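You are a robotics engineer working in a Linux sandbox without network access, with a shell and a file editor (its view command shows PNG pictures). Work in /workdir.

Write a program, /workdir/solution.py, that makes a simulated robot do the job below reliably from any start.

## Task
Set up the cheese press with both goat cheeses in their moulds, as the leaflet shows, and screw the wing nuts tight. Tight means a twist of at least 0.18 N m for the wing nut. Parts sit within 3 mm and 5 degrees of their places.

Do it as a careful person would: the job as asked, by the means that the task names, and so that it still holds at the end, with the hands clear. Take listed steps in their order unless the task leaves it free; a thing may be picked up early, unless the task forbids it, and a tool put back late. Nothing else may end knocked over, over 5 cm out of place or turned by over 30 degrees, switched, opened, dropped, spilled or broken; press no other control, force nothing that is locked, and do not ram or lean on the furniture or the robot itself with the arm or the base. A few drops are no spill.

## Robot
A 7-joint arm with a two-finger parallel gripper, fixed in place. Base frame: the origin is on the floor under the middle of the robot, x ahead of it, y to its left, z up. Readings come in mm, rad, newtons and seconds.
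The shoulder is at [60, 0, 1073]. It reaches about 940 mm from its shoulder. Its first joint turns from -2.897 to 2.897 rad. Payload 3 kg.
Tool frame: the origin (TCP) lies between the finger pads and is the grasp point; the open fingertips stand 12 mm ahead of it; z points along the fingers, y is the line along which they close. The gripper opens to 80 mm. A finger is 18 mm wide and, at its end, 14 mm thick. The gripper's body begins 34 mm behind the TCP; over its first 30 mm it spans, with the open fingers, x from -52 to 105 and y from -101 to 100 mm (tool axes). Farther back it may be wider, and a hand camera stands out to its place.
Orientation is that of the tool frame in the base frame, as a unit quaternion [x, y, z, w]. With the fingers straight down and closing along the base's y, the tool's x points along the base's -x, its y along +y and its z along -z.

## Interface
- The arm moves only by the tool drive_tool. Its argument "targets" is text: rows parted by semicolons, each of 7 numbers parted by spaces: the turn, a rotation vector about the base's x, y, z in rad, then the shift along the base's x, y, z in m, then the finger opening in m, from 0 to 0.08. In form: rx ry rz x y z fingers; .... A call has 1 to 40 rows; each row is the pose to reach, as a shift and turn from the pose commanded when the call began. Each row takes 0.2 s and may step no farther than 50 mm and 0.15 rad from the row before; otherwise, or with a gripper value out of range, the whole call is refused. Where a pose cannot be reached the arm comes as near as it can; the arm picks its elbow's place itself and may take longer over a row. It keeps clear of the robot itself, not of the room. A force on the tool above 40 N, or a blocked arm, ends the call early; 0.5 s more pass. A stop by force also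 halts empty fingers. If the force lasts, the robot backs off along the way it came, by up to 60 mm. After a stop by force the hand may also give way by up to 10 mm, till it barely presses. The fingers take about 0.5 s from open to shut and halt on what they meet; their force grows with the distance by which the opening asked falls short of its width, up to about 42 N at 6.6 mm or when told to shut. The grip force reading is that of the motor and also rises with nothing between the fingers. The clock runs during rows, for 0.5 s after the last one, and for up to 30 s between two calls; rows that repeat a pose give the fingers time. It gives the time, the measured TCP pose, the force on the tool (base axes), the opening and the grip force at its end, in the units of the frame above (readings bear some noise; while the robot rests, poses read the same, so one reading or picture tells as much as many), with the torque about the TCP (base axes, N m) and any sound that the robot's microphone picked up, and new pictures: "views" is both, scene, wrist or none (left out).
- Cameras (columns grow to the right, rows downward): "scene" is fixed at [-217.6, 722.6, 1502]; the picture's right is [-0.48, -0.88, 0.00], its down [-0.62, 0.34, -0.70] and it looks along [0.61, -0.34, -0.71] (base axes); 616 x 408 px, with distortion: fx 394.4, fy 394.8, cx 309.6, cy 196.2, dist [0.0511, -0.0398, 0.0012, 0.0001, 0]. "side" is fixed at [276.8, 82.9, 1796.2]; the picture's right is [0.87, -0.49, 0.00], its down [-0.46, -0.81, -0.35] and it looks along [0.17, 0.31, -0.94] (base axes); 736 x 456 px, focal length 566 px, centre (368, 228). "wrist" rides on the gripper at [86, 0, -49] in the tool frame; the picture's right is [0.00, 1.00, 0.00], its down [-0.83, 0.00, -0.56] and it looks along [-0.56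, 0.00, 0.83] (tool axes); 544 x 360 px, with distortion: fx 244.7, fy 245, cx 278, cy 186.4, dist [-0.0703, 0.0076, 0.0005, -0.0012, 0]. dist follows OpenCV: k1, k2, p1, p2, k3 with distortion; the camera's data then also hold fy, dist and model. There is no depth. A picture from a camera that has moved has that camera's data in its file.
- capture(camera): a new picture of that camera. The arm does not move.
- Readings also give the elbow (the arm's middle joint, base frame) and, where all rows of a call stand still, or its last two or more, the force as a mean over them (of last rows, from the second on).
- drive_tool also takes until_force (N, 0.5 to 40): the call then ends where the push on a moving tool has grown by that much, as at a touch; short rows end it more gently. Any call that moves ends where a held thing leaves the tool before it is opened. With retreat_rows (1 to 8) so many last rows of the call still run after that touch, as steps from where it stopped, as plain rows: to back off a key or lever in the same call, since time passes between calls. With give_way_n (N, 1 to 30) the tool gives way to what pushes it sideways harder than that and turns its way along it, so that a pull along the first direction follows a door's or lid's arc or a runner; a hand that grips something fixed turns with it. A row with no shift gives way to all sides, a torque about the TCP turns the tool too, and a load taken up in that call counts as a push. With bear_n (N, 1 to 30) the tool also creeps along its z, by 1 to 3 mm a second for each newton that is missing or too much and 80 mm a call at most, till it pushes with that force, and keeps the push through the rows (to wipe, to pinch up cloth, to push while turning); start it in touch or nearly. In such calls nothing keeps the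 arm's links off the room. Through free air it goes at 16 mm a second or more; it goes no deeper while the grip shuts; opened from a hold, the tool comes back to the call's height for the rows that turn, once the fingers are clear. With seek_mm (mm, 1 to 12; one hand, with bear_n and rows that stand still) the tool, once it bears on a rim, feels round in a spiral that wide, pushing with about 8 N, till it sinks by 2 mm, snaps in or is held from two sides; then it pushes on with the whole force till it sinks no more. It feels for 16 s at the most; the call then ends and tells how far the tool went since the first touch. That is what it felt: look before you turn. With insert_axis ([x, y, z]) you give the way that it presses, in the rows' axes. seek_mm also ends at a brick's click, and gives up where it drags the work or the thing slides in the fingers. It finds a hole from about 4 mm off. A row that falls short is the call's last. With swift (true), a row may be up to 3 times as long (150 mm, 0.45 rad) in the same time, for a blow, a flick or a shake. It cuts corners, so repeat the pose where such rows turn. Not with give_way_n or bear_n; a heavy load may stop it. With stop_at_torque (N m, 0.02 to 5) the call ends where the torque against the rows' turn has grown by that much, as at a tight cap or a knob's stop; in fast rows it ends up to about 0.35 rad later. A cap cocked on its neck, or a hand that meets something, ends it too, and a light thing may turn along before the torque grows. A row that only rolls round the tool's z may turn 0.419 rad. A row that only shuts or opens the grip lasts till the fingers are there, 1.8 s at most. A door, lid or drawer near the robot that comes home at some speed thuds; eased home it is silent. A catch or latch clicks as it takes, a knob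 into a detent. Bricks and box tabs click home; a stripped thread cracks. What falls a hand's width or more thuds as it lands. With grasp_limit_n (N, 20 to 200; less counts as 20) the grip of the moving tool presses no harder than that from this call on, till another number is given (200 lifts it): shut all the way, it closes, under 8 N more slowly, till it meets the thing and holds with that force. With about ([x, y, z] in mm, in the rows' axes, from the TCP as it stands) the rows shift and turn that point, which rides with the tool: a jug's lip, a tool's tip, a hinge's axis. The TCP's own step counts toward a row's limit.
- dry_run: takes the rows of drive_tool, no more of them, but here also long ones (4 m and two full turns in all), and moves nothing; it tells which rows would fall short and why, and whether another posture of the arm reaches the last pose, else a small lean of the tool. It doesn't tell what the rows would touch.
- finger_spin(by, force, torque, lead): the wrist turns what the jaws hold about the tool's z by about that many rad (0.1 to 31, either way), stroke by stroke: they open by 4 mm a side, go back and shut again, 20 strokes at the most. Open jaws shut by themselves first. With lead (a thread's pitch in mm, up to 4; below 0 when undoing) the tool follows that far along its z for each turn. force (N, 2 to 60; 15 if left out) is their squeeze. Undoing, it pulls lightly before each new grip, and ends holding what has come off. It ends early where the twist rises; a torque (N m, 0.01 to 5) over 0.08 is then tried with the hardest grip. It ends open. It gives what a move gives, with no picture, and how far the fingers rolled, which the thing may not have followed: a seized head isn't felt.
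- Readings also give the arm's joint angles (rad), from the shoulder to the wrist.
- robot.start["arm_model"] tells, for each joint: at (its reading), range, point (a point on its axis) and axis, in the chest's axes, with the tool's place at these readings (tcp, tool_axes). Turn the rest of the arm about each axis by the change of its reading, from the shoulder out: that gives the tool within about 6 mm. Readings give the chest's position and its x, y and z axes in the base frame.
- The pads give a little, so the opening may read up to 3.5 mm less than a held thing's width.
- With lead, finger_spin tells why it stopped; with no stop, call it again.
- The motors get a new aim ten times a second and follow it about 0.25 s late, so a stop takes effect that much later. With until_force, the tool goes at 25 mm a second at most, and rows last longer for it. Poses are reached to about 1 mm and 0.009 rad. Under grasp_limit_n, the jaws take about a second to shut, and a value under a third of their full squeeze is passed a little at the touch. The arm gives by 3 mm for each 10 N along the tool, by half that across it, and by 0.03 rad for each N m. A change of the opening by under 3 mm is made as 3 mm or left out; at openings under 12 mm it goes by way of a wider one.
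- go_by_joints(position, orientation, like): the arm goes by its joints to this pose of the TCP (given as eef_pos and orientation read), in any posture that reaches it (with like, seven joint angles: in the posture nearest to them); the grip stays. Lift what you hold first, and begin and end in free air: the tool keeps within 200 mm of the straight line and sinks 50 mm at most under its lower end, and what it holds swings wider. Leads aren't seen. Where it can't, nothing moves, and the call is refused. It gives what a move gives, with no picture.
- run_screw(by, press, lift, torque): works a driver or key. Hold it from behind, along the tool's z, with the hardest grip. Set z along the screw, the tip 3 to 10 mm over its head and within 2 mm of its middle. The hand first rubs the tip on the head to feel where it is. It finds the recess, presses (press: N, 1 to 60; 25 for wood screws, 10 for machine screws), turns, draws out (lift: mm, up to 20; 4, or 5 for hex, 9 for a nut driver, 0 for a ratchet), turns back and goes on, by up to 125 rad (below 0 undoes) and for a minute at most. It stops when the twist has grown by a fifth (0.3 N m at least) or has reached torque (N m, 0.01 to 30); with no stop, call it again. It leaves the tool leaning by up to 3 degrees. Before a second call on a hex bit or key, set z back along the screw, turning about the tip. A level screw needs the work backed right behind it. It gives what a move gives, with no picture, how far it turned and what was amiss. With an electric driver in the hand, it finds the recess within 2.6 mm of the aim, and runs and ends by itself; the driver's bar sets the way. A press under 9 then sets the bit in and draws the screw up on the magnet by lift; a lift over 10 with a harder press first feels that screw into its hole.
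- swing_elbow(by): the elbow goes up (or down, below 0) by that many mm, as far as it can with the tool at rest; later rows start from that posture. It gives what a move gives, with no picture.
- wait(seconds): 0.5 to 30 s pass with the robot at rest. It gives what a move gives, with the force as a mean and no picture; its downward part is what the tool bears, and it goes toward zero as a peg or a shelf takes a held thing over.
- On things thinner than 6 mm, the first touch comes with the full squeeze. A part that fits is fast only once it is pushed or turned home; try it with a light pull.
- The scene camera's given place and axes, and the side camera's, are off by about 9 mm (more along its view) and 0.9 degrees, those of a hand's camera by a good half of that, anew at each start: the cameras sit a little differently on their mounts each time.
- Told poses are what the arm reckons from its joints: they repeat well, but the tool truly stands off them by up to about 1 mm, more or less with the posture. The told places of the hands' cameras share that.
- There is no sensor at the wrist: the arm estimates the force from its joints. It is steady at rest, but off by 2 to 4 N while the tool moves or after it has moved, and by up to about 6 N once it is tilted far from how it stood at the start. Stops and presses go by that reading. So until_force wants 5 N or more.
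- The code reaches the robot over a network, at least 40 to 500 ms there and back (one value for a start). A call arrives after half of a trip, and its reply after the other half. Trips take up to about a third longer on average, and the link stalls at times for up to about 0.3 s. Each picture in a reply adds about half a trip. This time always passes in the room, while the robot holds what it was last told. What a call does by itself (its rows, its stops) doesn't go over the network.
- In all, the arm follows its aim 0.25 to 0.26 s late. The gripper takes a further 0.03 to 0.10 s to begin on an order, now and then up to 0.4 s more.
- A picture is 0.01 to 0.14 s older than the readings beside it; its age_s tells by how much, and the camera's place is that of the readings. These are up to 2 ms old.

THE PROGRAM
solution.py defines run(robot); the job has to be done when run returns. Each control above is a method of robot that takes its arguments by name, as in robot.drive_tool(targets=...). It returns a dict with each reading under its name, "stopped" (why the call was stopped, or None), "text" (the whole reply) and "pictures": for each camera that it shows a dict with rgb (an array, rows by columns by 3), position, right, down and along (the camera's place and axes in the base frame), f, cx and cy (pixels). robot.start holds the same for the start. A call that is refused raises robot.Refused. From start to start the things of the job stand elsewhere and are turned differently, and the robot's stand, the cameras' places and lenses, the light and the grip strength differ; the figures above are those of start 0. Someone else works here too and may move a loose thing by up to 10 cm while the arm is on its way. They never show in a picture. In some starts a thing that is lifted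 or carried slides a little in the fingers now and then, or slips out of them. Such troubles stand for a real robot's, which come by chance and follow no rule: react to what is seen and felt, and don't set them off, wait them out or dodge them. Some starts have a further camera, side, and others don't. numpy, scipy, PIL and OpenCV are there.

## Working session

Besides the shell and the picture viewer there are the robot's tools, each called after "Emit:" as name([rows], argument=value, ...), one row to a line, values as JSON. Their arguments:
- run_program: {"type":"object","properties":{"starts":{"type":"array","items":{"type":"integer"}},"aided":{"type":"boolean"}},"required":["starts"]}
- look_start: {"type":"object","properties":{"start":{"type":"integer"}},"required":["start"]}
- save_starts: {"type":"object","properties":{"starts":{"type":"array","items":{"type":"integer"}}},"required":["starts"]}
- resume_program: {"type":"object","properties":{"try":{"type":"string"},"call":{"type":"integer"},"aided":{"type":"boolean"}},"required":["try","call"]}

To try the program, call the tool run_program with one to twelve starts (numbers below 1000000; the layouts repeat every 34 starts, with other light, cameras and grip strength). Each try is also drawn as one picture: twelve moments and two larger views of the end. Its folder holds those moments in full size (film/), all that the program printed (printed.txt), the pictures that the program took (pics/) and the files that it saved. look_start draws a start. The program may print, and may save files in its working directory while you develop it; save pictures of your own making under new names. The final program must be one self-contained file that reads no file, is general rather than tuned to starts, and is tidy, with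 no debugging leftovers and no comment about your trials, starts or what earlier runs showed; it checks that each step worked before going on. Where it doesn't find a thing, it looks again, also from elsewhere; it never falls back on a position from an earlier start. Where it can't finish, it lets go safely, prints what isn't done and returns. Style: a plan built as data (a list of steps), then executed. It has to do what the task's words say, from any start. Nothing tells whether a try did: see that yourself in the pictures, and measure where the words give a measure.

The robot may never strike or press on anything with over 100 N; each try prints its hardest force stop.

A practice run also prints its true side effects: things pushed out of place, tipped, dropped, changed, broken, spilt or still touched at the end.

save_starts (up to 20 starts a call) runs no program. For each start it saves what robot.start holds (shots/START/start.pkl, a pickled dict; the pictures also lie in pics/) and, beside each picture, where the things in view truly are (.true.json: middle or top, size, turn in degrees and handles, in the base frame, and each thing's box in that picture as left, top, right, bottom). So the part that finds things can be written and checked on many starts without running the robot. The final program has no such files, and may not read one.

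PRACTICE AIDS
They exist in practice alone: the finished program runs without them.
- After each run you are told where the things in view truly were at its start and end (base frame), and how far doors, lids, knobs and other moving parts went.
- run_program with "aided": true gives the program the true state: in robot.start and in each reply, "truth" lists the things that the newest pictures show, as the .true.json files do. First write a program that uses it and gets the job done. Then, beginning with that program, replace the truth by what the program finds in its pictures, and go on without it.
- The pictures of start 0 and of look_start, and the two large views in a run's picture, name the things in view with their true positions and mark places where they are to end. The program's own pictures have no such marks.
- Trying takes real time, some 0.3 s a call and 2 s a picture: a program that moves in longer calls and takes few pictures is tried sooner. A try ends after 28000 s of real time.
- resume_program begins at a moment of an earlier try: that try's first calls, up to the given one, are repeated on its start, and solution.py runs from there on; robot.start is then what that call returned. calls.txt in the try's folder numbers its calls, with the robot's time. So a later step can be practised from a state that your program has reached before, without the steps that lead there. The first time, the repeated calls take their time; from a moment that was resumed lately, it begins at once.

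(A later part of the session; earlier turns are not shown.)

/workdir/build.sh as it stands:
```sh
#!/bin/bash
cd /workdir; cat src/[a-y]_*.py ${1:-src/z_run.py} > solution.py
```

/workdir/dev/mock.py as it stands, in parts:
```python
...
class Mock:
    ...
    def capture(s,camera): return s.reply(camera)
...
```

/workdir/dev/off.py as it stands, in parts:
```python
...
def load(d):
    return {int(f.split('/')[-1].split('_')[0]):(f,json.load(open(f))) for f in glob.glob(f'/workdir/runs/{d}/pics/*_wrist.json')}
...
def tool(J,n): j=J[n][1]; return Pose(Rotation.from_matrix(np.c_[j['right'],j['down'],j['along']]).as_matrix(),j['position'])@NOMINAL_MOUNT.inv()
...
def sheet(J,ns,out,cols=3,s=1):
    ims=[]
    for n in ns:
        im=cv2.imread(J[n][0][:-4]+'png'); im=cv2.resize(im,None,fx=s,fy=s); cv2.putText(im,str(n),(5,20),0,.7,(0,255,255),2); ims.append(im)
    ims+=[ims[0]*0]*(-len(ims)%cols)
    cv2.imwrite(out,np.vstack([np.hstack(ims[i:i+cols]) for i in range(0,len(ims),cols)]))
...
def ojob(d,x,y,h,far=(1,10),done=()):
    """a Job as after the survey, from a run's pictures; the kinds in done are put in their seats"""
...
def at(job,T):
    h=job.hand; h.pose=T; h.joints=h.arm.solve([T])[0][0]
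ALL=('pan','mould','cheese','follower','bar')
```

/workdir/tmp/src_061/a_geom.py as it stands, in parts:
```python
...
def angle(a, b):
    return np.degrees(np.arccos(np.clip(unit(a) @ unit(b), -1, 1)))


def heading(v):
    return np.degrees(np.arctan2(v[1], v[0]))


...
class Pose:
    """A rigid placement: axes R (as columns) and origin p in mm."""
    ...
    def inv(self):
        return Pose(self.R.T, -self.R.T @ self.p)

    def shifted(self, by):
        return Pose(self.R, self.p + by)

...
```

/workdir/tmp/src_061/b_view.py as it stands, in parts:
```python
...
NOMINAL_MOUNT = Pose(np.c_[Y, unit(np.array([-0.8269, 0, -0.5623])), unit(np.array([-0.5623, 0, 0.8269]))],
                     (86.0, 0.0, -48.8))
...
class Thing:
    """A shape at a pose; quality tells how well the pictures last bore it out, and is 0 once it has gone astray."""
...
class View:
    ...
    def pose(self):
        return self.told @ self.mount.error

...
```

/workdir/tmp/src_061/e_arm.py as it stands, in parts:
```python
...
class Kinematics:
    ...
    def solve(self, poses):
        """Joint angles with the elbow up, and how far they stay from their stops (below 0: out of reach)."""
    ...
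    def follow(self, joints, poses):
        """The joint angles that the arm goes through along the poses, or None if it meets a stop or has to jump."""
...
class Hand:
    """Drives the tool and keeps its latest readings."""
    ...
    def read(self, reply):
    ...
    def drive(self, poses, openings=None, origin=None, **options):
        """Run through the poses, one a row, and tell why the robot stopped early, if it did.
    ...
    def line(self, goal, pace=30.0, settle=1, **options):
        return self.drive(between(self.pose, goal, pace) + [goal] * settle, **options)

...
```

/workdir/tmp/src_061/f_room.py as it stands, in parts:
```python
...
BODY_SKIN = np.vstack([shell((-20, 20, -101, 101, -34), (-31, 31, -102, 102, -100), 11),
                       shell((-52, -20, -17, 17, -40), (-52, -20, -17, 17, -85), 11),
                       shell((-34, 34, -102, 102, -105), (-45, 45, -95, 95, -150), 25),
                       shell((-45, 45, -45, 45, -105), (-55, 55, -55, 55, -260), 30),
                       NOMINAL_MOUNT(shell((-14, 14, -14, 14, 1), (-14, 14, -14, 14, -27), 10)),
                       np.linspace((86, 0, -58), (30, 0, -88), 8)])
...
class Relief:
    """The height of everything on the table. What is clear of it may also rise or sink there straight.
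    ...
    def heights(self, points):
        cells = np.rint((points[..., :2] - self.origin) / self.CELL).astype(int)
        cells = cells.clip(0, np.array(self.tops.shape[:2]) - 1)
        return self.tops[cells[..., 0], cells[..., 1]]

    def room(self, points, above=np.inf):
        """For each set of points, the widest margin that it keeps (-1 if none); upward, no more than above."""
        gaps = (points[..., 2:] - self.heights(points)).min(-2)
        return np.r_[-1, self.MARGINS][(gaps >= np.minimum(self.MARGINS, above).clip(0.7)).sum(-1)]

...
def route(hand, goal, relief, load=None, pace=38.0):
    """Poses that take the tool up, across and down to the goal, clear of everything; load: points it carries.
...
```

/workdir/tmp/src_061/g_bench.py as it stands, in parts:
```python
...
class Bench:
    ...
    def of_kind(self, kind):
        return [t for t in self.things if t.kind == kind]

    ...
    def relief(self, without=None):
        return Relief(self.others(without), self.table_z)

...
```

View /workdir/tmp/t.png

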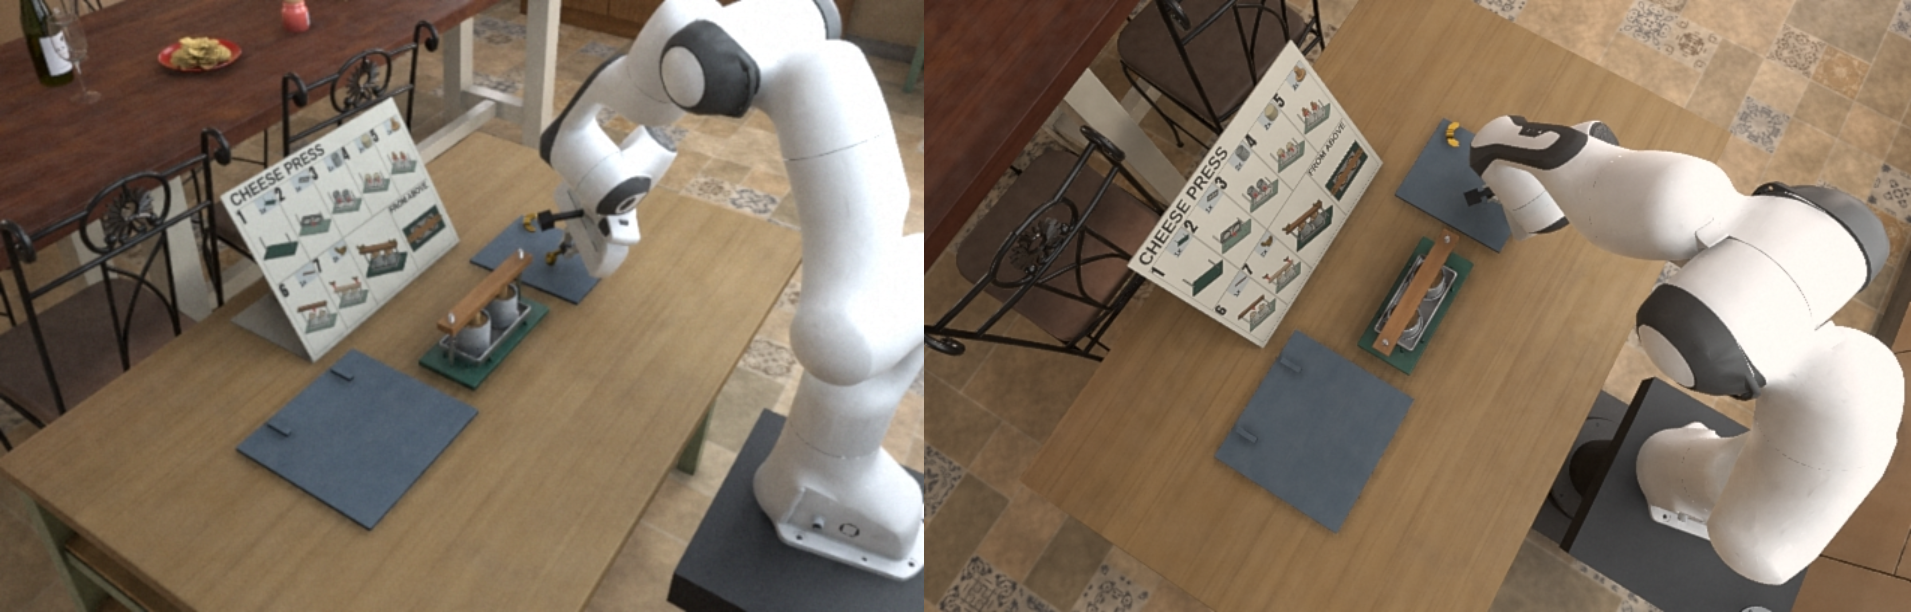

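View /workdir/tmp/s.png

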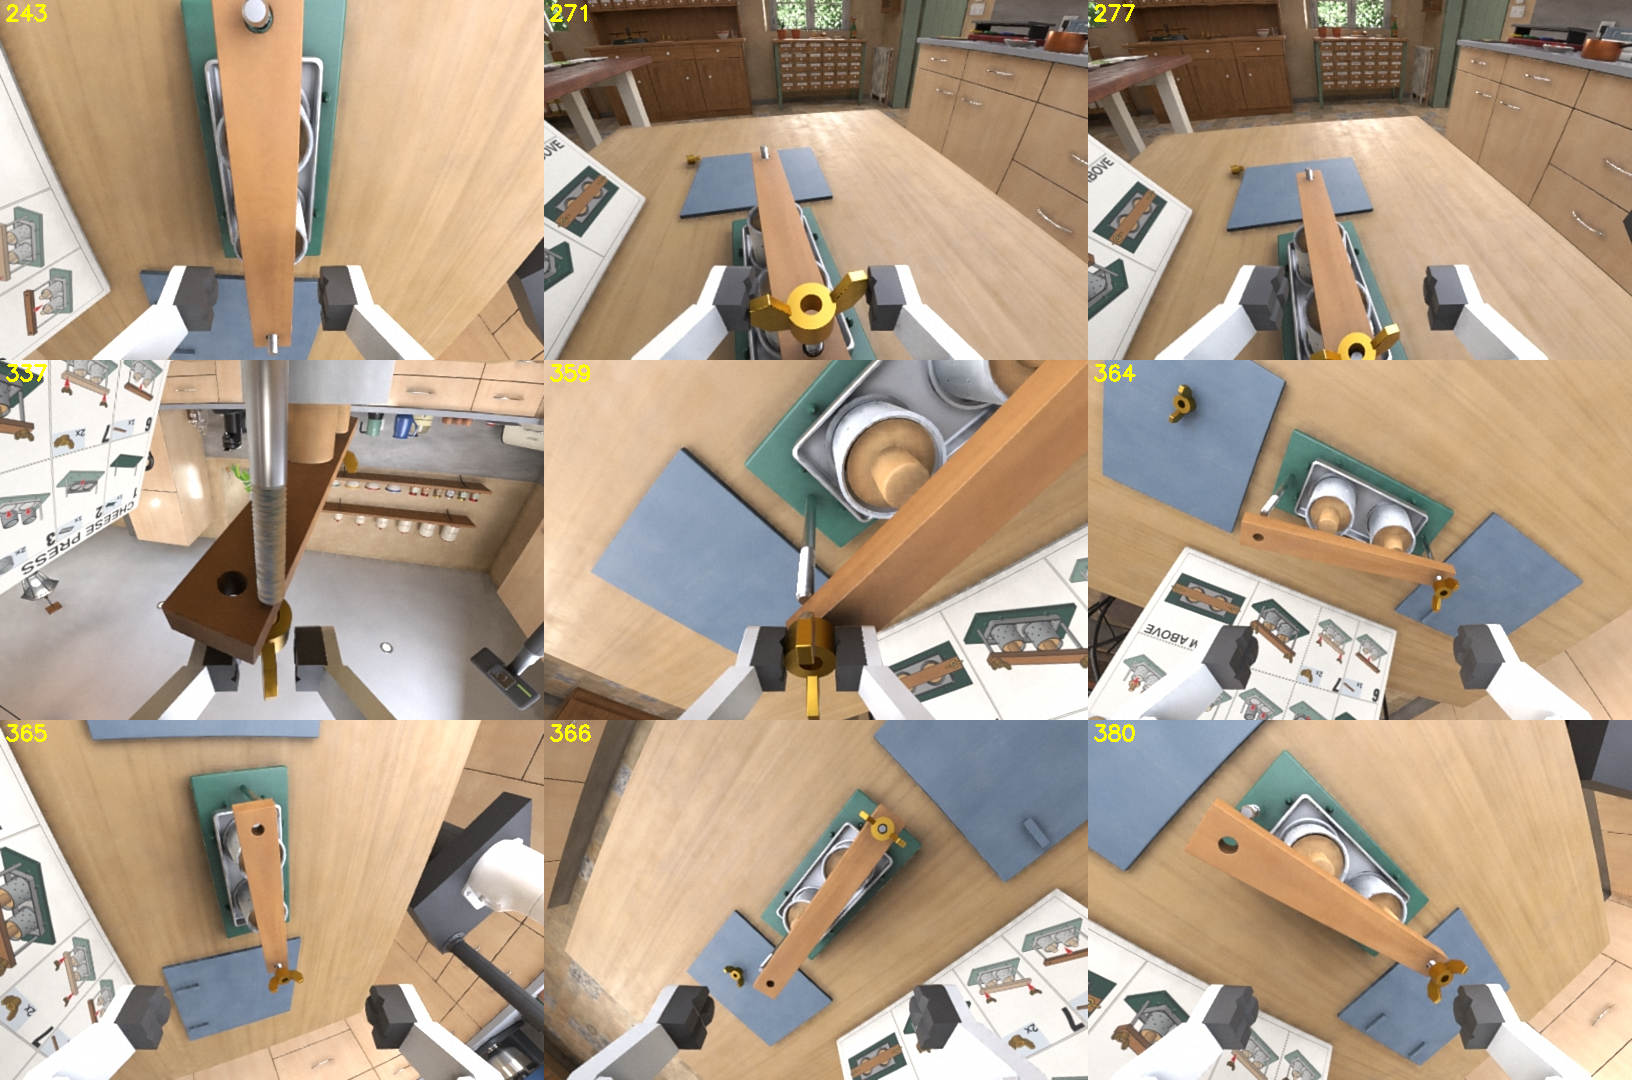

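```bash
cd /workdir && cat > tmp/a.py <<'E'
import sys; sys.path.insert(0,'dev')
from off import *
np.set_printoptions(linewidth=200,suppress=True)
def show(job,T0,goal,load,q0=None):
    B=job.bench; at(job,T0); h=job.hand; h.opening=0; h.width=4
    if q0 is not None: h.joints=q0
    rel=B.relief(); way=route(h,goal,rel,load)
    q=h.arm.follow(h.joints,way)
    if q is None: print('coarse follow none'); q=np.array([h.joints]*len(way))
    prev=h.joints
    for i,(p,j) in enumerate(zip(way,q)):
        body=p(BODY_SKIN); gap=(body[:,2]-rel.heights(body)[:,0]).min()
        print(i+1,B.base.pose.inv()(p.p).round(0),'lean %.0f yaw %.0f'%(angle(p.R[:,2],-Z),heading(p.R[:,0])),'gap %.0f'%gap,'room',rel.room(body[None])[0],j.round(2),'dq %.2f'%np.abs(j-prev).max()); prev=j
job,J=ojob('061_start224',600,-25,-90,done=ALL)
B=job.bench; n=min(B.of_kind('nut'),key=lambda t:t.pose.p[0]); B.things.remove(n)
T=tool(J,186); T=Pose(T.R,(*T.p[:2],778)); 
print(tool(J,190).p, (tool(J,190)(BODY_SKIN)[:,2]).min())
G=tool(J,192); G=Pose(G.R,(*G.p[:2],790))
show(job,T,G,np.array([[0,0,30.]]))
job,J=ojob('061_start223',561,363,-41,done=ALL)
B=job.bench
for n in B.of_kind('nut'): B.things.remove(n)
T=tool(J,330); T=Pose(T.R,(*T.p[:2],778)); G=tool(J,337)
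show(job,T,G,np.array([[0,0,25.],[12,0,0],[-12,0,0]]))
sheet(J,[307,308,312,328,329,330],'tmp/s.png',3)
E
python3 tmp/a.py
```

```text
[ 582.687 -269.815  792.96 ] 783.9498819016329
1 [172.  29.  50.] lean 15 yaw 165 gap 67 room 12.0 [-0.33  0.7   0.    1.76 -0.02  0.94 -0.06] dq 0.02
2 [184.  51.  50.] lean 15 yaw 168 gap 67 room 18.0 [-0.34  0.76  0.    1.65 -0.03  0.99 -0.1 ] dq 0.11
3 [199.  69.  50.] lean 14 yaw 174 gap 68 room 18.0 [-0.35  0.82  0.01  1.55 -0.07  1.02 -0.19] dq 0.10
4 [213.  84.  50.] lean 14 yaw -180 gap 57 room 18.0 [-0.36  0.86  0.02  1.47 -0.1   1.04 -0.29] dq 0.10
5 [225.  94.  50.] lean 13 yaw -174 gap 57 room 18.0 [-0.37  0.9   0.02  1.41 -0.13  1.05 -0.39] dq 0.10
6 [235.  99.  50.] lean 13 yaw -167 gap 59 room 18.0 [-0.38  0.91  0.03  1.38 -0.17  1.04 -0.48] dq 0.10
7 [242.  98.  50.] lean 13 yaw -161 gap 62 room 18.0 [-0.39  0.91  0.04  1.39 -0.2   1.02 -0.57] dq 0.09
8 [246.  91.  50.] lean 13 yaw -155 gap 62 room 18.0 [-0.4   0.88  0.04  1.44 -0.24  0.98 -0.66] dq 0.09
9 [248.  77.  50.] lean 13 yaw -149 gap 63 room 18.0 [-0.41  0.84  0.04  1.53 -0.28  0.92 -0.74] dq 0.09
10 [247.  59.  50.] lean 14 yaw -142 gap 61 room 18.0 [-0.42  0.78  0.05  1.64 -0.33  0.86 -0.82] dq 0.11
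11 [245.  35.  50.] lean 15 yaw -136 gap 67 room 18.0 [-0.44  0.72  0.04  1.76 -0.38  0.79 -0.88] dq 0.12
12 [241.   9.  50.] lean 15 yaw -130 gap 67 room 18.0 [-0.44  0.65  0.04  1.89 -0.44  0.72 -0.94] dq 0.13
13 [233. -17.  50.] lean 16 yaw -127 gap 66 room 18.0 [-0.45  0.6   0.03  2.   -0.48  0.66 -0.95] dq 0.11
1 [278. -60.  50.] lean 0 yaw 132 gap 76 room 18.0 [ 0.2   0.8   0.    1.63 -0.    0.71  1.04] dq 0.02
2 [278. -60.  80.] lean 0 yaw 132 gap 106 room 18.0 [ 0.2   0.74  0.    1.64 -0.    0.75  1.04] dq 0.06
3 [278. -60. 110.] lean 0 yaw 132 gap 136 room 18.0 [ 0.2   0.69  0.    1.65 -0.    0.8   1.04] dq 0.05
4 [278. -60. 140.] lean 0 yaw 132 gap 166 room 18.0 [ 0.2   0.64  0.    1.65 -0.    0.85  1.04] dq 0.05
5 [278. -60. 152.] lean 0 yaw 132 gap 178 room 18.0 [ 0.2   0.62  0.    1.65 -0.    0.87  1.04] dq 0.02
6 [275. -59. 152.] lean 1 yaw 134 gap 177 room 18.0 [0.18 0.62 0.02 1.64 0.01 0.88 0.99] dq 0.05
7 [269. -57. 152.] lean 5 yaw 141 gap 175 room 18.0 [0.14 0.63 0.07 1.63 0.04 0.91 0.85] dq 0.13
8 [262. -55. 152.] lean 8 yaw 147 gap 172 room 18.0 [0.1  0.63 0.12 1.62 0.08 0.94 0.72] dq 0.13
9 [256. -53. 152.] lean 11 yaw 154 gap 168 room 18.0 [0.06 0.64 0.16 1.61 0.11 0.97 0.59] dq 0.13
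10 [249. -50. 152.] lean 15 yaw 161 gap 162 room 18.0 [0.02 0.66 0.2  1.6  0.14 1.   0.46] dq 0.13
11 [243. -48. 152.] lean 18 yaw 168 gap 157 room 18.0 [-0.02  0.67  0.25  1.58  0.16  1.02  0.34] dq 0.13
12 [236. -46. 152.] lean 21 yaw 174 gap 148 room 18.0 [-0.05  0.68  0.29  1.57  0.19  1.05  0.21] dq 0.12
13 [230. -44. 152.] lean 25 yaw -179 gap 135 room 18.0 [-0.09  0.7   0.33  1.56  0.21  1.08  0.09] dq 0.12
14 [224. -42. 152.] lean 28 yaw -172 gap 127 room 18.0 [-0.12  0.72  0.37  1.55  0.24  1.11 -0.03] dq 0.12
15 [217. -39. 152.] lean 31 yaw -166 gap 120 room 18.0 [-0.16  0.74  0.41  1.54  0.26  1.13 -0.15] dq 0.12
16 [211. -37. 152.] lean 35 yaw -160 gap 113 room 18.0 [-0.19  0.76  0.45  1.53  0.28  1.16 -0.27] dq 0.12
17 [204. -35. 152.] lean 38 yaw -154 gap 107 room 18.0 [-0.22  0.79  0.49  1.51  0.3   1.18 -0.39] dq 0.12
18 [198. -33. 152.] lean 41 yaw -149 gap 102 room 18.0 [-0.25  0.81  0.53  1.5   0.31  1.2  -0.5 ] dq 0.12
19 [191. -31. 152.] lean 45 yaw -145 gap 96 room 18.0 [-0.28  0.84  0.57  1.49  0.33  1.23 -0.62] dq 0.11
20 [185. -28. 152.] lean 48 yaw -141 gap 90 room 18.0 [-0.3   0.87  0.6   1.48  0.34  1.25 -0.73] dq 0.11
21 [179. -26. 152.] lean 51 yaw -137 gap 85 room 18.0 [-0.33  0.9   0.64  1.47  0.35  1.27 -0.84] dq 0.11
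22 [172. -24. 152.] lean 55 yaw -134 gap 81 room 18.0 [-0.35  0.93  0.67  1.46  0.36  1.28 -0.95] dq 0.11
23 [166. -22. 152.] lean 58 yaw -131 gap 79 room 18.0 [-0.38  0.97  0.71  1.46  0.37  1.3  -1.06] dq 0.11
24 [159. -19. 152.] lean 61 yaw -129 gap 78 room 18.0 [-0.4   1.01  0.74  1.45  0.38  1.32 -1.17] dq 0.11
25 [153. -17. 152.] lean 65 yaw -126 gap 79 room 18.0 [-0.42  1.04  0.78  1.44  0.39  1.33 -1.28] dq 0.11
26 [146. -15. 152.] lean 68 yaw -125 gap 79 room 18.0 [-0.44  1.08  0.81  1.43  0.39  1.35 -1.39] dq 0.11
27 [140. -13. 152.] lean 72 yaw -123 gap 68 room 18.0 [-0.45  1.12  0.84  1.43  0.4   1.36 -1.49] dq 0.11
28 [134. -11. 152.] lean 75 yaw -122 gap 58 room 18.0 [-0.47  1.17  0.88  1.42  0.4   1.37 -1.6 ] dq 0.11
29 [127.  -8. 152.] lean 78 yaw -121 gap 49 room 18.0 [-0.48  1.21  0.91  1.41  0.41  1.39 -1.71] dq 0.11
30 [121.  -6. 152.] lean 82 yaw -120 gap 42 room 18.0 [-0.49  1.25  0.94  1.41  0.41  1.4  -1.82] dq 0.11
31 [114.  -4. 152.] lean 85 yaw -119 gap 36 room 18.0 [-0.51  1.3   0.97  1.4   0.41  1.41 -1.92] dq 0.11
32 [108.  -2. 152.] lean 88 yaw -115 gap 32 room 18.0 [-0.52  1.35  1.    1.39  0.41  1.42 -2.03] dq 0.11
33 [105.  -1. 152.] lean 90 yaw -73 gap 31 room 18.0 [-0.52  1.37  1.01  1.39  0.42  1.42 -2.07] dq 0.04
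```

View /workdir/tmp/s.png

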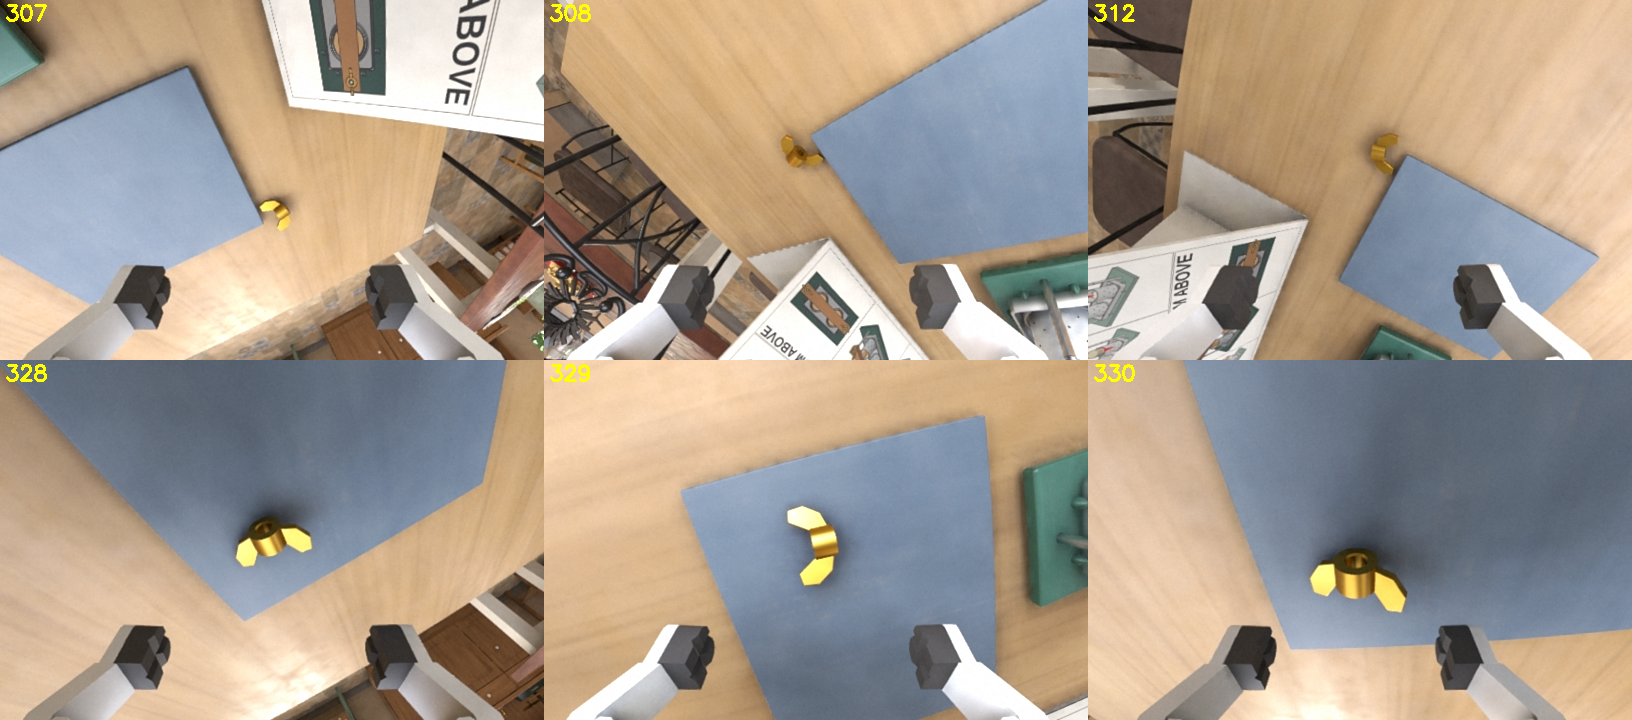

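```bash
cd /workdir && cat > tmp/a.py <<'E'
import sys; sys.path.insert(0,'dev')
from off import *
np.set_printoptions(linewidth=200,suppress=True)
def show(job,T0,goal,load,q0=None):
    B=job.bench; at(job,T0); h=job.hand; h.opening=0; h.width=4
    if q0 is not None: h.joints=q0
    rel=B.relief(); way=route(h,goal,rel,load)
    q=h.arm.follow(h.joints,way)
    if q is None: print('coarse follow none'); q=np.array([h.joints]*len(way))
    prev=h.joints
    for i,(p,j) in enumerate(zip(way,q)):
        body=p(BODY_SKIN); gap=(body[:,2]-rel.heights(body)[:,0]).min()
        print(i+1,B.base.pose.inv()(p.p).round(0),'lean %.0f yaw %.0f'%(angle(p.R[:,2],-Z),heading(p.R[:,0])),'gap %.0f'%gap,'room',rel.room(body[None])[0],j.round(2),'dq %.2f'%np.abs(j-prev).max()); prev=j
job,J=ojob('061_start224',600,-25,-90,done=ALL)
B=job.bench; n=min(B.of_kind('nut'),key=lambda t:t.pose.p[0]); B.things.remove(n)
T=tool(J,186); T=Pose(T.R,(*T.p[:2],785)); 
G=tool(J,190)
print(job.hand.arm.solve([G])[0].round(2), job.hand.arm.low, job.hand.arm.high)
show(job,T,G,np.array([[0,0,30.]]))
for n in (186,190,191,192): 
    if n in J: print(n,{k:v for k,v in J[n][1].items() if k not in('dist','model')})
E
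python3 tmp/a.py; ls runs/061_start223/film; sed -n 235,300p runs/061_start223/calls.txt | tr '\n' ';'; wc -l runs/061_start223/calls.txt
```

```text
[[-0.44  0.56  0.    2.12  1.35  0.31  0.45]] [-2.862 -1.728 -2.862  0.5   -2.862 -0.576 -3.648] [2.862 1.728 2.862 3.037 2.862 3.124 2.077]
1 [172.  29.  83.] lean 15 yaw 165 gap 100 room 12.0 [-0.33  0.64  0.    1.77 -0.02  0.99 -0.06] dq 0.07
2 [174.  28.  83.] lean 14 yaw 162 gap 101 room 12.0 [-0.33  0.63 -0.01  1.79 -0.01  0.97 -0.02] dq 0.03
3 [178.  25.  83.] lean 12 yaw 156 gap 103 room 18.0 [-0.33  0.61 -0.02  1.84  0.02  0.91  0.06] dq 0.08
4 [182.  22.  83.] lean 10 yaw 149 gap 105 room 18.0 [-0.33  0.59 -0.03  1.88  0.05  0.85  0.14] dq 0.08
5 [186.  19.  83.] lean 8 yaw 143 gap 106 room 18.0 [-0.33  0.57 -0.05  1.92  0.09  0.79  0.21] dq 0.08
6 [191.  16.  83.] lean 6 yaw 137 gap 105 room 18.0 [-0.33  0.55 -0.05  1.96  0.13  0.73  0.28] dq 0.07
7 [195.  14.  83.] lean 5 yaw 130 gap 103 room 18.0 [-0.33  0.54 -0.06  1.99  0.17  0.67  0.35] dq 0.07
8 [199.  11.  83.] lean 6 yaw 124 gap 100 room 18.0 [-0.34  0.53 -0.06  2.03  0.22  0.62  0.41] dq 0.06
9 [204.   8.  83.] lean 7 yaw 117 gap 97 room 18.0 [-0.34  0.52 -0.06  2.06  0.28  0.56  0.47] dq 0.06
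10 [208.   5.  83.] lean 9 yaw 111 gap 94 room 12.0 [-0.35  0.51 -0.06  2.08  0.34  0.51  0.52] dq 0.06
11 [212.   2.  83.] lean 11 yaw 104 gap 92 room 12.0 [-0.37  0.5  -0.05  2.11  0.41  0.47  0.56] dq 0.07
12 [216.  -0.  83.] lean 13 yaw 98 gap 30 room 12.0 [-0.39  0.49 -0.03  2.13  0.48  0.42  0.59] dq 0.07
13 [221.  -3.  83.] lean 15 yaw 92 gap 48 room 12.0 [-0.42  0.49 -0.01  2.15  0.56  0.38  0.62] dq 0.08
14 [225.  -6.  83.] lean 18 yaw 86 gap 85 room 18.0 [-0.45  0.48  0.02  2.16  0.65  0.35  0.64] dq 0.09
15 [229.  -9.  83.] lean 20 yaw 80 gap 82 room 18.0 [-0.49  0.48  0.06  2.17  0.75  0.31  0.65] dq 0.10
16 [233. -12.  83.] lean 22 yaw 74 gap 79 room 18.0 [-0.53  0.48  0.1   2.18  0.85  0.29  0.65] dq 0.10
17 [238. -14.  83.] lean 25 yaw 68 gap 76 room 18.0 [-0.58  0.48  0.15  2.18  0.96  0.27  0.64] dq 0.11
18 [242. -17.  83.] lean 27 yaw 62 gap 74 room 18.0 [-0.63  0.49  0.19  2.18  1.08  0.25  0.62] dq 0.11
19 [244. -18.  83.] lean 28 yaw 60 gap 74 room 18.0 [-0.65  0.49  0.21  2.18  1.12  0.25  0.62] dq 0.05
20 [244. -18.  53.] lean 28 yaw 60 gap 44 room 18.0 [-0.68  0.57  0.25  2.14  1.19  0.21  0.52] dq 0.10
186 {'position': [561.8, -180.1, 867.1], 'right': [0.2588, 0.9659, 0.0032], 'down': [0.9132, -0.2457, 0.3251], 'along': [0.3148, -0.0812, -0.9457], 'f': 244.7, 'cx': 278.0, 'cy': 186.4, 'fy': 245.0, 'age_s': 0.041}
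190 {'position': [601.1, -206.1, 866.3], 'right': [0.7506, -0.5804, 0.3157], 'down': [-0.651, -0.7313, 0.2033], 'along': [0.113, -0.3582, -0.9268], 'f': 244.7, 'cx': 278.0, 'cy': 186.4, 'fy': 245.0, 'age_s': 0.045}
192 {'position': [542.2, -314.8, 874.4], 'right': [-0.7984, 0.6021, -0.005], 'down': [0.5702, 0.7587, 0.315], 'along': [0.1935, 0.2486, -0.9491], 'f': 244.7, 'cx': 278.0, 'cy': 186.4, 'fy': 245.0, 'age_s': 0.025}
00_0s.png
01_41s.png
02_119s.png
03_172s.png
04_247s.png
05_340s.png
06_421s.png
07_588s.png
08_832s.png
09_1062s.png
10_1292s.png
11_1468s.png
235 650.5 s drive_tool;236 652.1 s drive_tool;237 658.1 s drive_tool;238 662.5 s drive_tool;239 663.9 s swing_elbow;240 665.2 s swing_elbow;241 666.5 s swing_elbow;242 666.6 s capture;243 673.4 s drive_tool;244 675.4 s drive_tool;245 676.4 s drive_tool;246 678.2 s drive_tool;247 681.6 s drive_tool;248 685.6 s drive_tool;249 687.0 s swing_elbow;250 688.3 s swing_elbow;251 689.6 s swing_elbow;252 689.6 s capture;253 699.7 s drive_tool;254 701.4 s drive_tool;255 704.5 s drive_tool;256 706.3 s drive_tool;257 710.0 s drive_tool;258 710.8 s drive_tool;259 712.4 s drive_tool;260 714.5 s drive_tool;261 723.0 s drive_tool;262 724.4 s swing_elbow;263 724.5 s capture;264 734.5 s drive_tool;265 740.3 s drive_tool;266 741.4 s swing_elbow;267 741.5 s capture;268 744.9 s drive_tool;269 746.0 s swing_elbow;270 746.1 s capture;271 750.5 s drive_tool;272 758.3 s drive_tool;273 771.8 s drive_tool;274 774.0 s drive_tool;275 775.7 s drive_tool;276 777.2 s drive_tool;277 787.7 s drive_tool;278 790.7 s drive_tool;279 791.6 s drive_tool;280 795.6 s drive_tool;281 796.6 s drive_tool;282 798.1 s drive_tool;283 801.5 s drive_tool;284 806.3 s drive_tool;285 813.7 s drive_tool;286 816.0 s drive_tool;287 819.5 s drive_tool;288 820.5 s drive_tool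;289 821.4 s drive_tool;290 822.6 s drive_tool;291 824.2 s drive_tool;292 832.3 s drive_tool;293 838.1 s drive_tool;294 839.2 s swing_elbow;295 839.2 s capture;296 841.6 s drive_tool;297 842.8 s drive_tool;298 844.5 s drive_tool;299 847.4 s drive_tool;300 850.7 s drive_tool;403 runs/061_start223/calls.txt
```

```bash
cd /workdir && cat > tmp/probe.py <<'E'


def run(robot):
    import pickle, json, glob
    np.set_printoptions(linewidth=200, suppress=True)
    class Still:
        start = pickle.load(open('/workdir/shots/224/start.pkl', 'rb'))
    hand = Hand(Still); hand.robot = robot; hand.read(robot.start); hand.opening = 0.0
    me, th, g, ti = pickle.load(open('/workdir/tmp/oj_061_start224.pkl', 'rb'))
    things = []
    for k, R, p, q in th:
        if k in ('base', 'leaflet', 'curd board', 'mould board'):
            things.append(Thing(k, Pose(R, p)))
    base = things[0]
    things.append(Thing('bar', Pose(base.pose.R, base.pose((0, 0, 97)))))
    j = json.load(open('/workdir/runs/061_start224/pics/190_wrist.json'))
    G = Pose(Rotation.from_matrix(np.c_[j['right'], j['down'], j['along']]).as_matrix(), j['position']) @ NOMINAL_MOUNT.inv()
    rel = Relief(things, 740.0)
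    def say(tag):
        r = hand.reply
        print(tag, r['time_s'], base.pose.inv()(hand.pose.p).round(0), 'lean %.0f yaw %.0f' % (angle(hand.pose.R[:, 2], -Z), heading(hand.pose.R[:, 0])),
              hand.joints.round(2), r['wrist_force'], r['moment'], round(hand.width, 1), r['stopped'])
    say('start')
    T0 = hand.pose
    way = route(hand, G, rel, np.array([[0, 0, 30.]]))
    print(len(way), [round(p.p[2] - 740) for p in way])
    hand.drive(way + [G]); say('fast')
    for rep in range(2):
        hand.line(G.shifted(Z * 30), 5); say('up')
        hand.drive([G, G]); say('drop')
    back = way[::-1][1:] + [T0]
    hand.line(back[0], 5)
    for i in range(0, len(back), 2):
        hand.drive(back[i:i + 2]); say('back %d' % i)
    for rep in range(2):
        hand.drive(way + [G]); say('fast again')
        hand.line(back[0], 5); hand.drive(back + [T0]); say('back fast')
E
./build.sh tmp/probe.py
```

```text
(no output)
```

Emit:
resume_program(try="061_start224", call=155)

```text
start 224: the program ran to its end; ended at 527 s after 22 calls; force stops 0; side effects: none; picture: runs/064_start224/film.png
truly, at the start (base frame, mm): cheese press base middle [600.0, -25.0, 802.0], turned -90.0 degrees; whey pan middle [501.0, 206.0, 756.0], turned 176.0 degrees; cheese mould middle [659.0, 310.0, 775.0], turned -90.0 degrees; fresh goat cheese middle [556.0, -240.0, 765.0], turned -90.0 degrees; wooden follower middle [748.0, -172.0, 764.0], turned -177.0 degrees; cheese mould middle [663.0, 219.0, 775.0], turned -26.0 degrees; fresh goat cheese middle [625.0, -368.0, 765.0], turned 139.0 degrees; wooden follower middle [675.0, -268.0, 768.0], turned 92.0 degrees; pressure bar middle [777.0, 331.0, 754.0], turned 112.0 degrees; wing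 nut middle [619.0, -188.0, 756.0], turned 120.0 degrees; wing nut middle [710.0, -352.0, 757.0], turned -60.0 degrees; curd board middle [631.0, -285.0, 744.0], turned -90.0 degrees
truly, at the end (base frame, mm): cheese press base middle [600.0, -25.0, 802.0], turned -90.0 degrees; whey pan middle [601.0, -25.0, 764.0], turned 90.0 degrees; cheese mould middle [601.0, 16.0, 786.0], turned 92.0 degrees; fresh goat cheese middle [600.0, 16.0, 780.0], turned 133.0 degrees; wooden follower middle [602.0, -68.0, 817.0], turned -99.0 degrees; cheese mould middle [601.0, -68.0, 786.0], turned -4.0 degrees; fresh goat cheese middle [601.0, -70.0, 780.0], turned -13.0 degrees; wooden follower middle [601.0, 16.0, 817.0], turned 121.0 degrees; pressure bar middle [600.0, -25.0, 844.0], turned -90.0 degrees; wing nut middle [572.0, -164.0, 749.0], turned -8.0 degrees; wing nut middle [710.0, -352.0, 757.0], turned -60.0 degrees; curd board middle [631.0, -285.0, 744.0], turned -90.0 degrees; cheese press leaflet middle [895.0, -26.0, 873.0], turned -90.0 degrees
hing left the tool; the commanded pose is now the measured one
up 485.2 [244. -19.  84.] lean 28 yaw 59 [-0.27  0.49 -0.19  2.15  1.34  0.39  0.51] [0.3, 1.0, 0.7] [0.04, 0.31, 0.02] 0.0 None
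drop 486.3 [244. -18.  52.] lean 28 yaw 59 [-0.29  0.57 -0.16  2.11  1.42  0.38  0.42] [-0.5, 1.1, -1.0] [0.13, 0.17, 0.11] 0.0 None
up 488.6 [243. -19.  83.] lean 28 yaw 60 [-0.27  0.49 -0.19  2.15  1.32  0.4   0.52] [0.4, -1.1, -0.7] [0.46, 0.03, 0.04] 0.0 None
drop 489.7 [244. -18.  53.] lean 28 yaw 59 [-0.3   0.57 -0.16  2.11  1.42  0.38  0.43] [-0.1, -1.0, -0.2] [0.35, 0.09, 0.14] 0.0 None
back 0 493.1 [241. -17.  83.] lean 27 yaw 62 [-0.26  0.49 -0.19  2.15  1.3   0.39  0.51] [0.3, -1.5, -0.4] [0.19, 0.06, 0.06] 0.0 None
back 2 494.2 [234. -12.  84.] lean 22 yaw 74 [-0.21  0.5  -0.23  2.15  1.09  0.4   0.5 ] [0.2, -0.5, 0.5] [0.11, 0.09, 0.05] 0.0 None
back 4 495.3 [225.  -6.  83.] lean 17 yaw 86 [-0.14  0.51 -0.28  2.13  0.89  0.44  0.48] [-0.8, -0.5, 0.8] [0.16, 0.05, 0.12] 0.0 None
back 6 496.4 [216.   0.  83.] lean 13 yaw 98 [-0.1   0.52 -0.32  2.1   0.72  0.5   0.43] [-0.2, -1.1, 0.6] [0.13, 0.04, 0.15] 0.0 None
back 8 497.5 [207.   5.  83.] lean 8 yaw 111 [-0.07  0.54 -0.34  2.06  0.58  0.57  0.36] [-0.6, -0.6, 0.5] [0.1, 0.0, 0.23] 0.0 None
back 10 498.6 [199.  11.  83.] lean 5 yaw 124 [-0.06  0.56 -0.34  2.    0.45  0.67  0.26] [-0.8, 0.0, 1.8] [0.04, 0.05, 0.24] 0.0 None
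back 12 499.7 [191.  18.  84.] lean 6 yaw 137 [-0.04  0.59 -0.36  1.93  0.36  0.78  0.12] [0.0, 0.2, 0.8] [0.07, 0.07, 0.13] 0.0 None
back 14 500.9 [183.  23.  83.] lean 10 yaw 149 [-0.04  0.62 -0.34  1.86  0.28  0.87 -0.  ] [-1.3, -0.3, 0.3] [0.19, -0.05, 0.17] 0.0 None
back 16 502.1 [174.  28.  83.] lean 15 yaw 163 [-0.07  0.66 -0.3   1.78  0.21  1.   -0.17] [-2.0, -0.8, 1.0] [0.14, -0.15, 0.17] 0.0 None
back 18 503.1 [172.  30.  53.] lean 15 yaw 165 [-0.08  0.73 -0.28  1.75  0.2   0.96 -0.2 ] [-1.1, -1.1, 2.0] [0.1, -0.09, -0.05] 0.0 None
fast again 508.0 [243. -19.  53.] lean 28 yaw 60 [-0.29  0.57 -0.17  2.11  1.41  0.39  0.44] [0.4, -0.7, 0.5] [-0.06, 0.09, 0.14] 0.0 None
back fast 515.2 [173.  29.  51.] lean 16 yaw 165 [-0.09  0.73 -0.26  1.74  0.19  0.97 -0.19] [-0.9, -0.6, 1.0] [0.21, -0.07, 0.17] 0.0 None
fast again 520.1 [244. -19.  54.] lean 28 yaw 60 [-0.3   0.56 -0.15  2.11  1.42  0.37  0.42] [-0.3, -0.6, 0.9] [0.07, 0.15, 0.26] 0.0 None
back fast 527.1 [172.  29.  51.] lean 16 yaw 165 [-0.1   0.73 -0.25  1.74  0.18  0.97 -0.19] [0.1, 0.7, 0.1] [0.11, 0.03, 0.17] 0.0 None
```

```bash
cd /workdir && ./build.sh; cat $(ls -d runs/*_start224 | tail -1)/printed.txt
```

```text
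start 479.7 [172.  30.  52.] lean 16 yaw 166 [-0.06  0.74 -0.3   1.75  0.22  0.97 -0.21] [-0.4, 0.2, -0.5] [0.0, 0.18, 0.09] 13.2 None
20 [83, 83, 83, 83, 83, 83, 83, 83, 83, 83, 83, 83, 83, 83, 83, 83, 83, 83, 83, 53]
fast 480.9 [175.  28.  82.] lean 14 yaw 161 [-0.04  0.66 -0.32  1.79  0.22  0.98 -0.15] [-1.3, -0.3, 0.8] [0.16, 0.1, 0.17] 0.0 stopped in row 3: the held thing left the tool; the commanded pose is now the measured one
up 485.2 [244. -19.  84.] lean 28 yaw 59 [-0.27  0.49 -0.19  2.15  1.34  0.39  0.51] [0.3, 1.0, 0.7] [0.04, 0.31, 0.02] 0.0 None
drop 486.3 [244. -18.  52.] lean 28 yaw 59 [-0.29  0.57 -0.16  2.11  1.42  0.38  0.42] [-0.5, 1.1, -1.0] [0.13, 0.17, 0.11] 0.0 None
up 488.6 [243. -19.  83.] lean 28 yaw 60 [-0.27  0.49 -0.19  2.15  1.32  0.4   0.52] [0.4, -1.1, -0.7] [0.46, 0.03, 0.04] 0.0 None
drop 489.7 [244. -18.  53.] lean 28 yaw 59 [-0.3   0.57 -0.16  2.11  1.42  0.38  0.43] [-0.1, -1.0, -0.2] [0.35, 0.09, 0.14] 0.0 None
back 0 493.1 [241. -17.  83.] lean 27 yaw 62 [-0.26  0.49 -0.19  2.15  1.3   0.39  0.51] [0.3, -1.5, -0.4] [0.19, 0.06, 0.06] 0.0 None
back 2 494.2 [234. -12.  84.] lean 22 yaw 74 [-0.21  0.5  -0.23  2.15  1.09  0.4   0.5 ] [0.2, -0.5, 0.5] [0.11, 0.09, 0.05] 0.0 None
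back 4 495.3 [225.  -6.  83.] lean 17 yaw 86 [-0.14  0.51 -0.28  2.13  0.89  0.44  0.48] [-0.8, -0.5, 0.8] [0.16, 0.05, 0.12] 0.0 None
back 6 496.4 [216.   0.  83.] lean 13 yaw 98 [-0.1   0.52 -0.32  2.1   0.72  0.5   0.43] [-0.2, -1.1, 0.6] [0.13, 0.04, 0.15] 0.0 None
back 8 497.5 [207.   5.  83.] lean 8 yaw 111 [-0.07  0.54 -0.34  2.06  0.58  0.57  0.36] [-0.6, -0.6, 0.5] [0.1, 0.0, 0.23] 0.0 None
back 10 498.6 [199.  11.  83.] lean 5 yaw 124 [-0.06  0.56 -0.34  2.    0.45  0.67  0.26] [-0.8, 0.0, 1.8] [0.04, 0.05, 0.24] 0.0 None
back 12 499.7 [191.  18.  84.] lean 6 yaw 137 [-0.04  0.59 -0.36  1.93  0.36  0.78  0.12] [0.0, 0.2, 0.8] [0.07, 0.07, 0.13] 0.0 None
back 14 500.9 [183.  23.  83.] lean 10 yaw 149 [-0.04  0.62 -0.34  1.86  0.28  0.87 -0.  ] [-1.3, -0.3, 0.3] [0.19, -0.05, 0.17] 0.0 None
back 16 502.1 [174.  28.  83.] lean 15 yaw 163 [-0.07  0.66 -0.3   1.78  0.21  1.   -0.17] [-2.0, -0.8, 1.0] [0.14, -0.15, 0.17] 0.0 None
back 18 503.1 [172.  30.  53.] lean 15 yaw 165 [-0.08  0.73 -0.28  1.75  0.2   0.96 -0.2 ] [-1.1, -1.1, 2.0] [0.1, -0.09, -0.05] 0.0 None
fast again 508.0 [243. -19.  53.] lean 28 yaw 60 [-0.29  0.57 -0.17  2.11  1.41  0.39  0.44] [0.4, -0.7, 0.5] [-0.06, 0.09, 0.14] 0.0 None
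back fast 515.2 [173.  29.  51.] lean 16 yaw 165 [-0.09  0.73 -0.26  1.74  0.19  0.97 -0.19] [-0.9, -0.6, 1.0] [0.21, -0.07, 0.17] 0.0 None
fast again 520.1 [244. -19.  54.] lean 28 yaw 60 [-0.3   0.56 -0.15  2.11  1.42  0.37  0.42] [-0.3, -0.6, 0.9] [0.07, 0.15, 0.26] 0.0 None
back fast 527.1 [172.  29.  51.] lean 16 yaw 165 [-0.1   0.73 -0.25  1.74  0.18  0.97 -0.19] [0.1, 0.7, 0.1] [0.11, 0.03, 0.17] 0.0 None
```

```bash
cd /workdir; cat > tmp/probe.py <<'E'


def run(robot):
    import pickle, json, glob
    np.set_printoptions(linewidth=200, suppress=True)
    class Still:
        start = pickle.load(open('/workdir/shots/223/start.pkl', 'rb'))
    hand = Hand(Still); hand.robot = robot; hand.read(robot.start); hand.opening = 0.0
    me, th, g, ti = pickle.load(open('/workdir/tmp/oj_061_start223.pkl', 'rb'))
    things = []
    for k, R, p, q in th:
        if k in ('base', 'leaflet', 'curd board', 'mould board'):
            things.append(Thing(k, Pose(R, p)))
    base = things[0]
    things.append(Thing('bar', Pose(base.pose.R, base.pose((0, 0, 97)))))
    j = json.load(open('/workdir/runs/061_start223/pics/337_wrist.json'))
    G = Pose(Rotation.from_matrix(np.c_[j['right'], j['down'], j['along']]).as_matrix(), j['position']) @ NOMINAL_MOUNT.inv()
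    rel = Relief(things, 740.0)
    def say(tag):
        r = hand.reply
        c = robot.capture(camera='scene')
        bars = [(t.get('middle'), t.get('turn', t.get('turned'))) for t in c.get('truth', []) if 'bar' in str(t.get('name', t))]
        print(tag, r['time_s'], base.pose.inv()(hand.pose.p).round(0), 'lean %.0f' % (angle(hand.pose.R[:, 2], -Z)),
              r['wrist_force'], round(hand.width, 1), (r['stopped'] or '')[:50], bars)
    say('start')
    way = route(hand, G, rel, np.array([[0, 0, 25.], [12, 0, 0], [-12, 0, 0]]))
    print(len(way))
    hand.drive(way[:22]); say('22')
    for i in range(22, len(way), 3):
        hand.drive(way[i:i + 3], views='wrist'); say(str(i + 3))
E
./build.sh tmp/probe.py; python3 -c "
import json;d=json.load(open('pics/000_scene.true.json' if False else 'shots/223/pics/000_scene.true.json'));print(str(d)[:500])"
```

```text
{'time_s': 0.0, 'things': [{'name': 'cheese press base', 'centre': [561.0, 363.0, 802.0], 'size': [240.0, 110.0, 124.0], 'yaw': -41.0, 'tilt': 0, 'foot_top_z': [740.0, 863.0], 'box': [239, 139, 327, 255]}, {'name': 'whey pan', 'centre': [326.0, 471.0, 757.0], 'size': [166.0, 78.0, 18.0], 'yaw': -62.0, 'tilt': 0, 'foot_top_z': [748.0, 766.0], 'box': [216, 268, 305, 352]}, {'name': 'cheese mould', 'centre': [354.0, 622.0, 775.0], 'size': [56.0, 56.0, 55.0], 'yaw': -99.0, 'tilt': 0, 'foot_top_z': [
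```

Emit:
resume_program(try="061_start223", call=291, aided=true)

```text
start 223: the program ran to its end; ended at 835 s after 11 calls; force stops 0; side effects: none; picture: runs/065_start223/film.png
truly, at the start (base frame, mm): cheese press base middle [561.0, 363.0, 802.0], turned -41.0 degrees; whey pan middle [326.0, 471.0, 757.0], turned -62.0 degrees; cheese mould middle [354.0, 622.0, 775.0], turned -99.0 degrees; fresh goat cheese middle [669.0, 188.0, 765.0], turned -45.0 degrees; wooden follower middle [776.0, 235.0, 768.0], turned -21.0 degrees; cheese mould middle [467.0, 534.0, 775.0], turned 98.0 degrees; fresh goat cheese middle [733.0, 124.0, 765.0], turned -45.0 degrees; wooden follower middle [872.0, 175.0, 765.0], turned -69.0 degrees; pressure bar middle [465.0, 661.0, 763.0], turned -41.0 degrees; wing nut middle [825.0, 127.0, 749.0], turned 114.0 degrees; wing nut middle [909.0, 239.0, 749.0], turned -27.0 degrees
truly, at the end (base frame, mm): cheese press base middle [560.0, 363.0, 802.0], turned -41.0 degrees; whey pan middle [561.0, 364.0, 764.0], turned -41.0 degrees; cheese mould middle [592.0, 337.0, 786.0], turned -38.0 degrees; fresh goat cheese middle [527.0, 391.0, 780.0], turned -39.0 degrees; wooden follower middle [528.0, 391.0, 817.0], turned -144.0 degrees; cheese mould middle [528.0, 391.0, 786.0], turned 41.0 degrees; fresh goat cheese middle [592.0, 339.0, 780.0], turned -19.0 degrees; wooden follower middle [592.0, 338.0, 817.0], turned 22.0 degrees; pressure bar middle [562.0, 369.0, 855.0], turned -38.0 degrees; wing nut middle [483.0, 431.0, 871.0], turned 53.0 degrees; wing nut middle [651.0, 266.0, 749.0], turned -124.0 degrees; curd board middle [754.0, 209.0, 744.0], turned -45.0 degrees; cheese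 press leaflet middle [778.0, 578.0, 873.0], turned -45.0 degrees; mould board middle [374.0, 600.0, 748.0], turned -46.0 degrees
start 824.2 [278. -60.  42.] lean 1 [-1.3, 1.0, -2.4] 43.2  [(None, None)]
33
22 829.7 [172. -24. 152.] lean 55 [-0.3, -1.3, -3.0] 43.2  [(None, None)]
25 830.9 [153. -17. 152.] lean 65 [1.3, -1.7, -1.7] 43.2  [(None, None)]
28 832.2 [134. -10. 151.] lean 75 [2.2, -4.0, -2.4] 43.2  [(None, None)]
31 833.6 [114.  -4. 152.] lean 85 [1.2, -1.8, -1.3] 0.0 stopped in row 3: the held thing left the tool; th [(None, None)]
34 834.8 [105.  -1. 151.] lean 90 [0.9, -2.3, -1.7] 0.0  [(None, None)]
```

```bash
cd /workdir && ./build.sh; ls $(ls -d runs/*_start223 | tail -1)/pics | tail -30 | tr '\n' ' '
```

```text
338_scene.json 338_scene.png 340_scene.json 340_scene.png 341_wrist.json 341_wrist.png 342_scene.json 342_scene.png 343_wrist.json 343_wrist.png 344_scene.json 344_scene.png 345_wrist.json 345_wrist.png 346_scene.json 346_scene.png 347_wrist.json 347_wrist.png 348_scene.json 348_scene.png 
```

```bash
cd /workdir && cat > tmp/a.py <<'E'
import cv2,numpy as np
d='runs/065_start223/pics/'
S=[cv2.resize(cv2.imread(d+f'{n}_scene.png')[90:270,200:472],(544,360),interpolation=cv2.INTER_CUBIC) for n in (338,342,346)]
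W=[cv2.imread(d+f'{n}_wrist.png') for n in (341,343,345)]
cv2.imwrite('tmp/s.png',np.vstack([np.hstack(S),np.hstack(W)]))
E
python3 tmp/a.py; for n in 338 340 342 344 346; do python3 -c "
import json,os
f='runs/065_start223/pics/${n}_scene.true.json'
print(os.path.exists(f) and [(t['centre'],t['yaw'],t['tilt']) for t in json.load(open(f))['things'] if 'bar' in t['name']])"; done
```

```text
False
False
False
False
False
```

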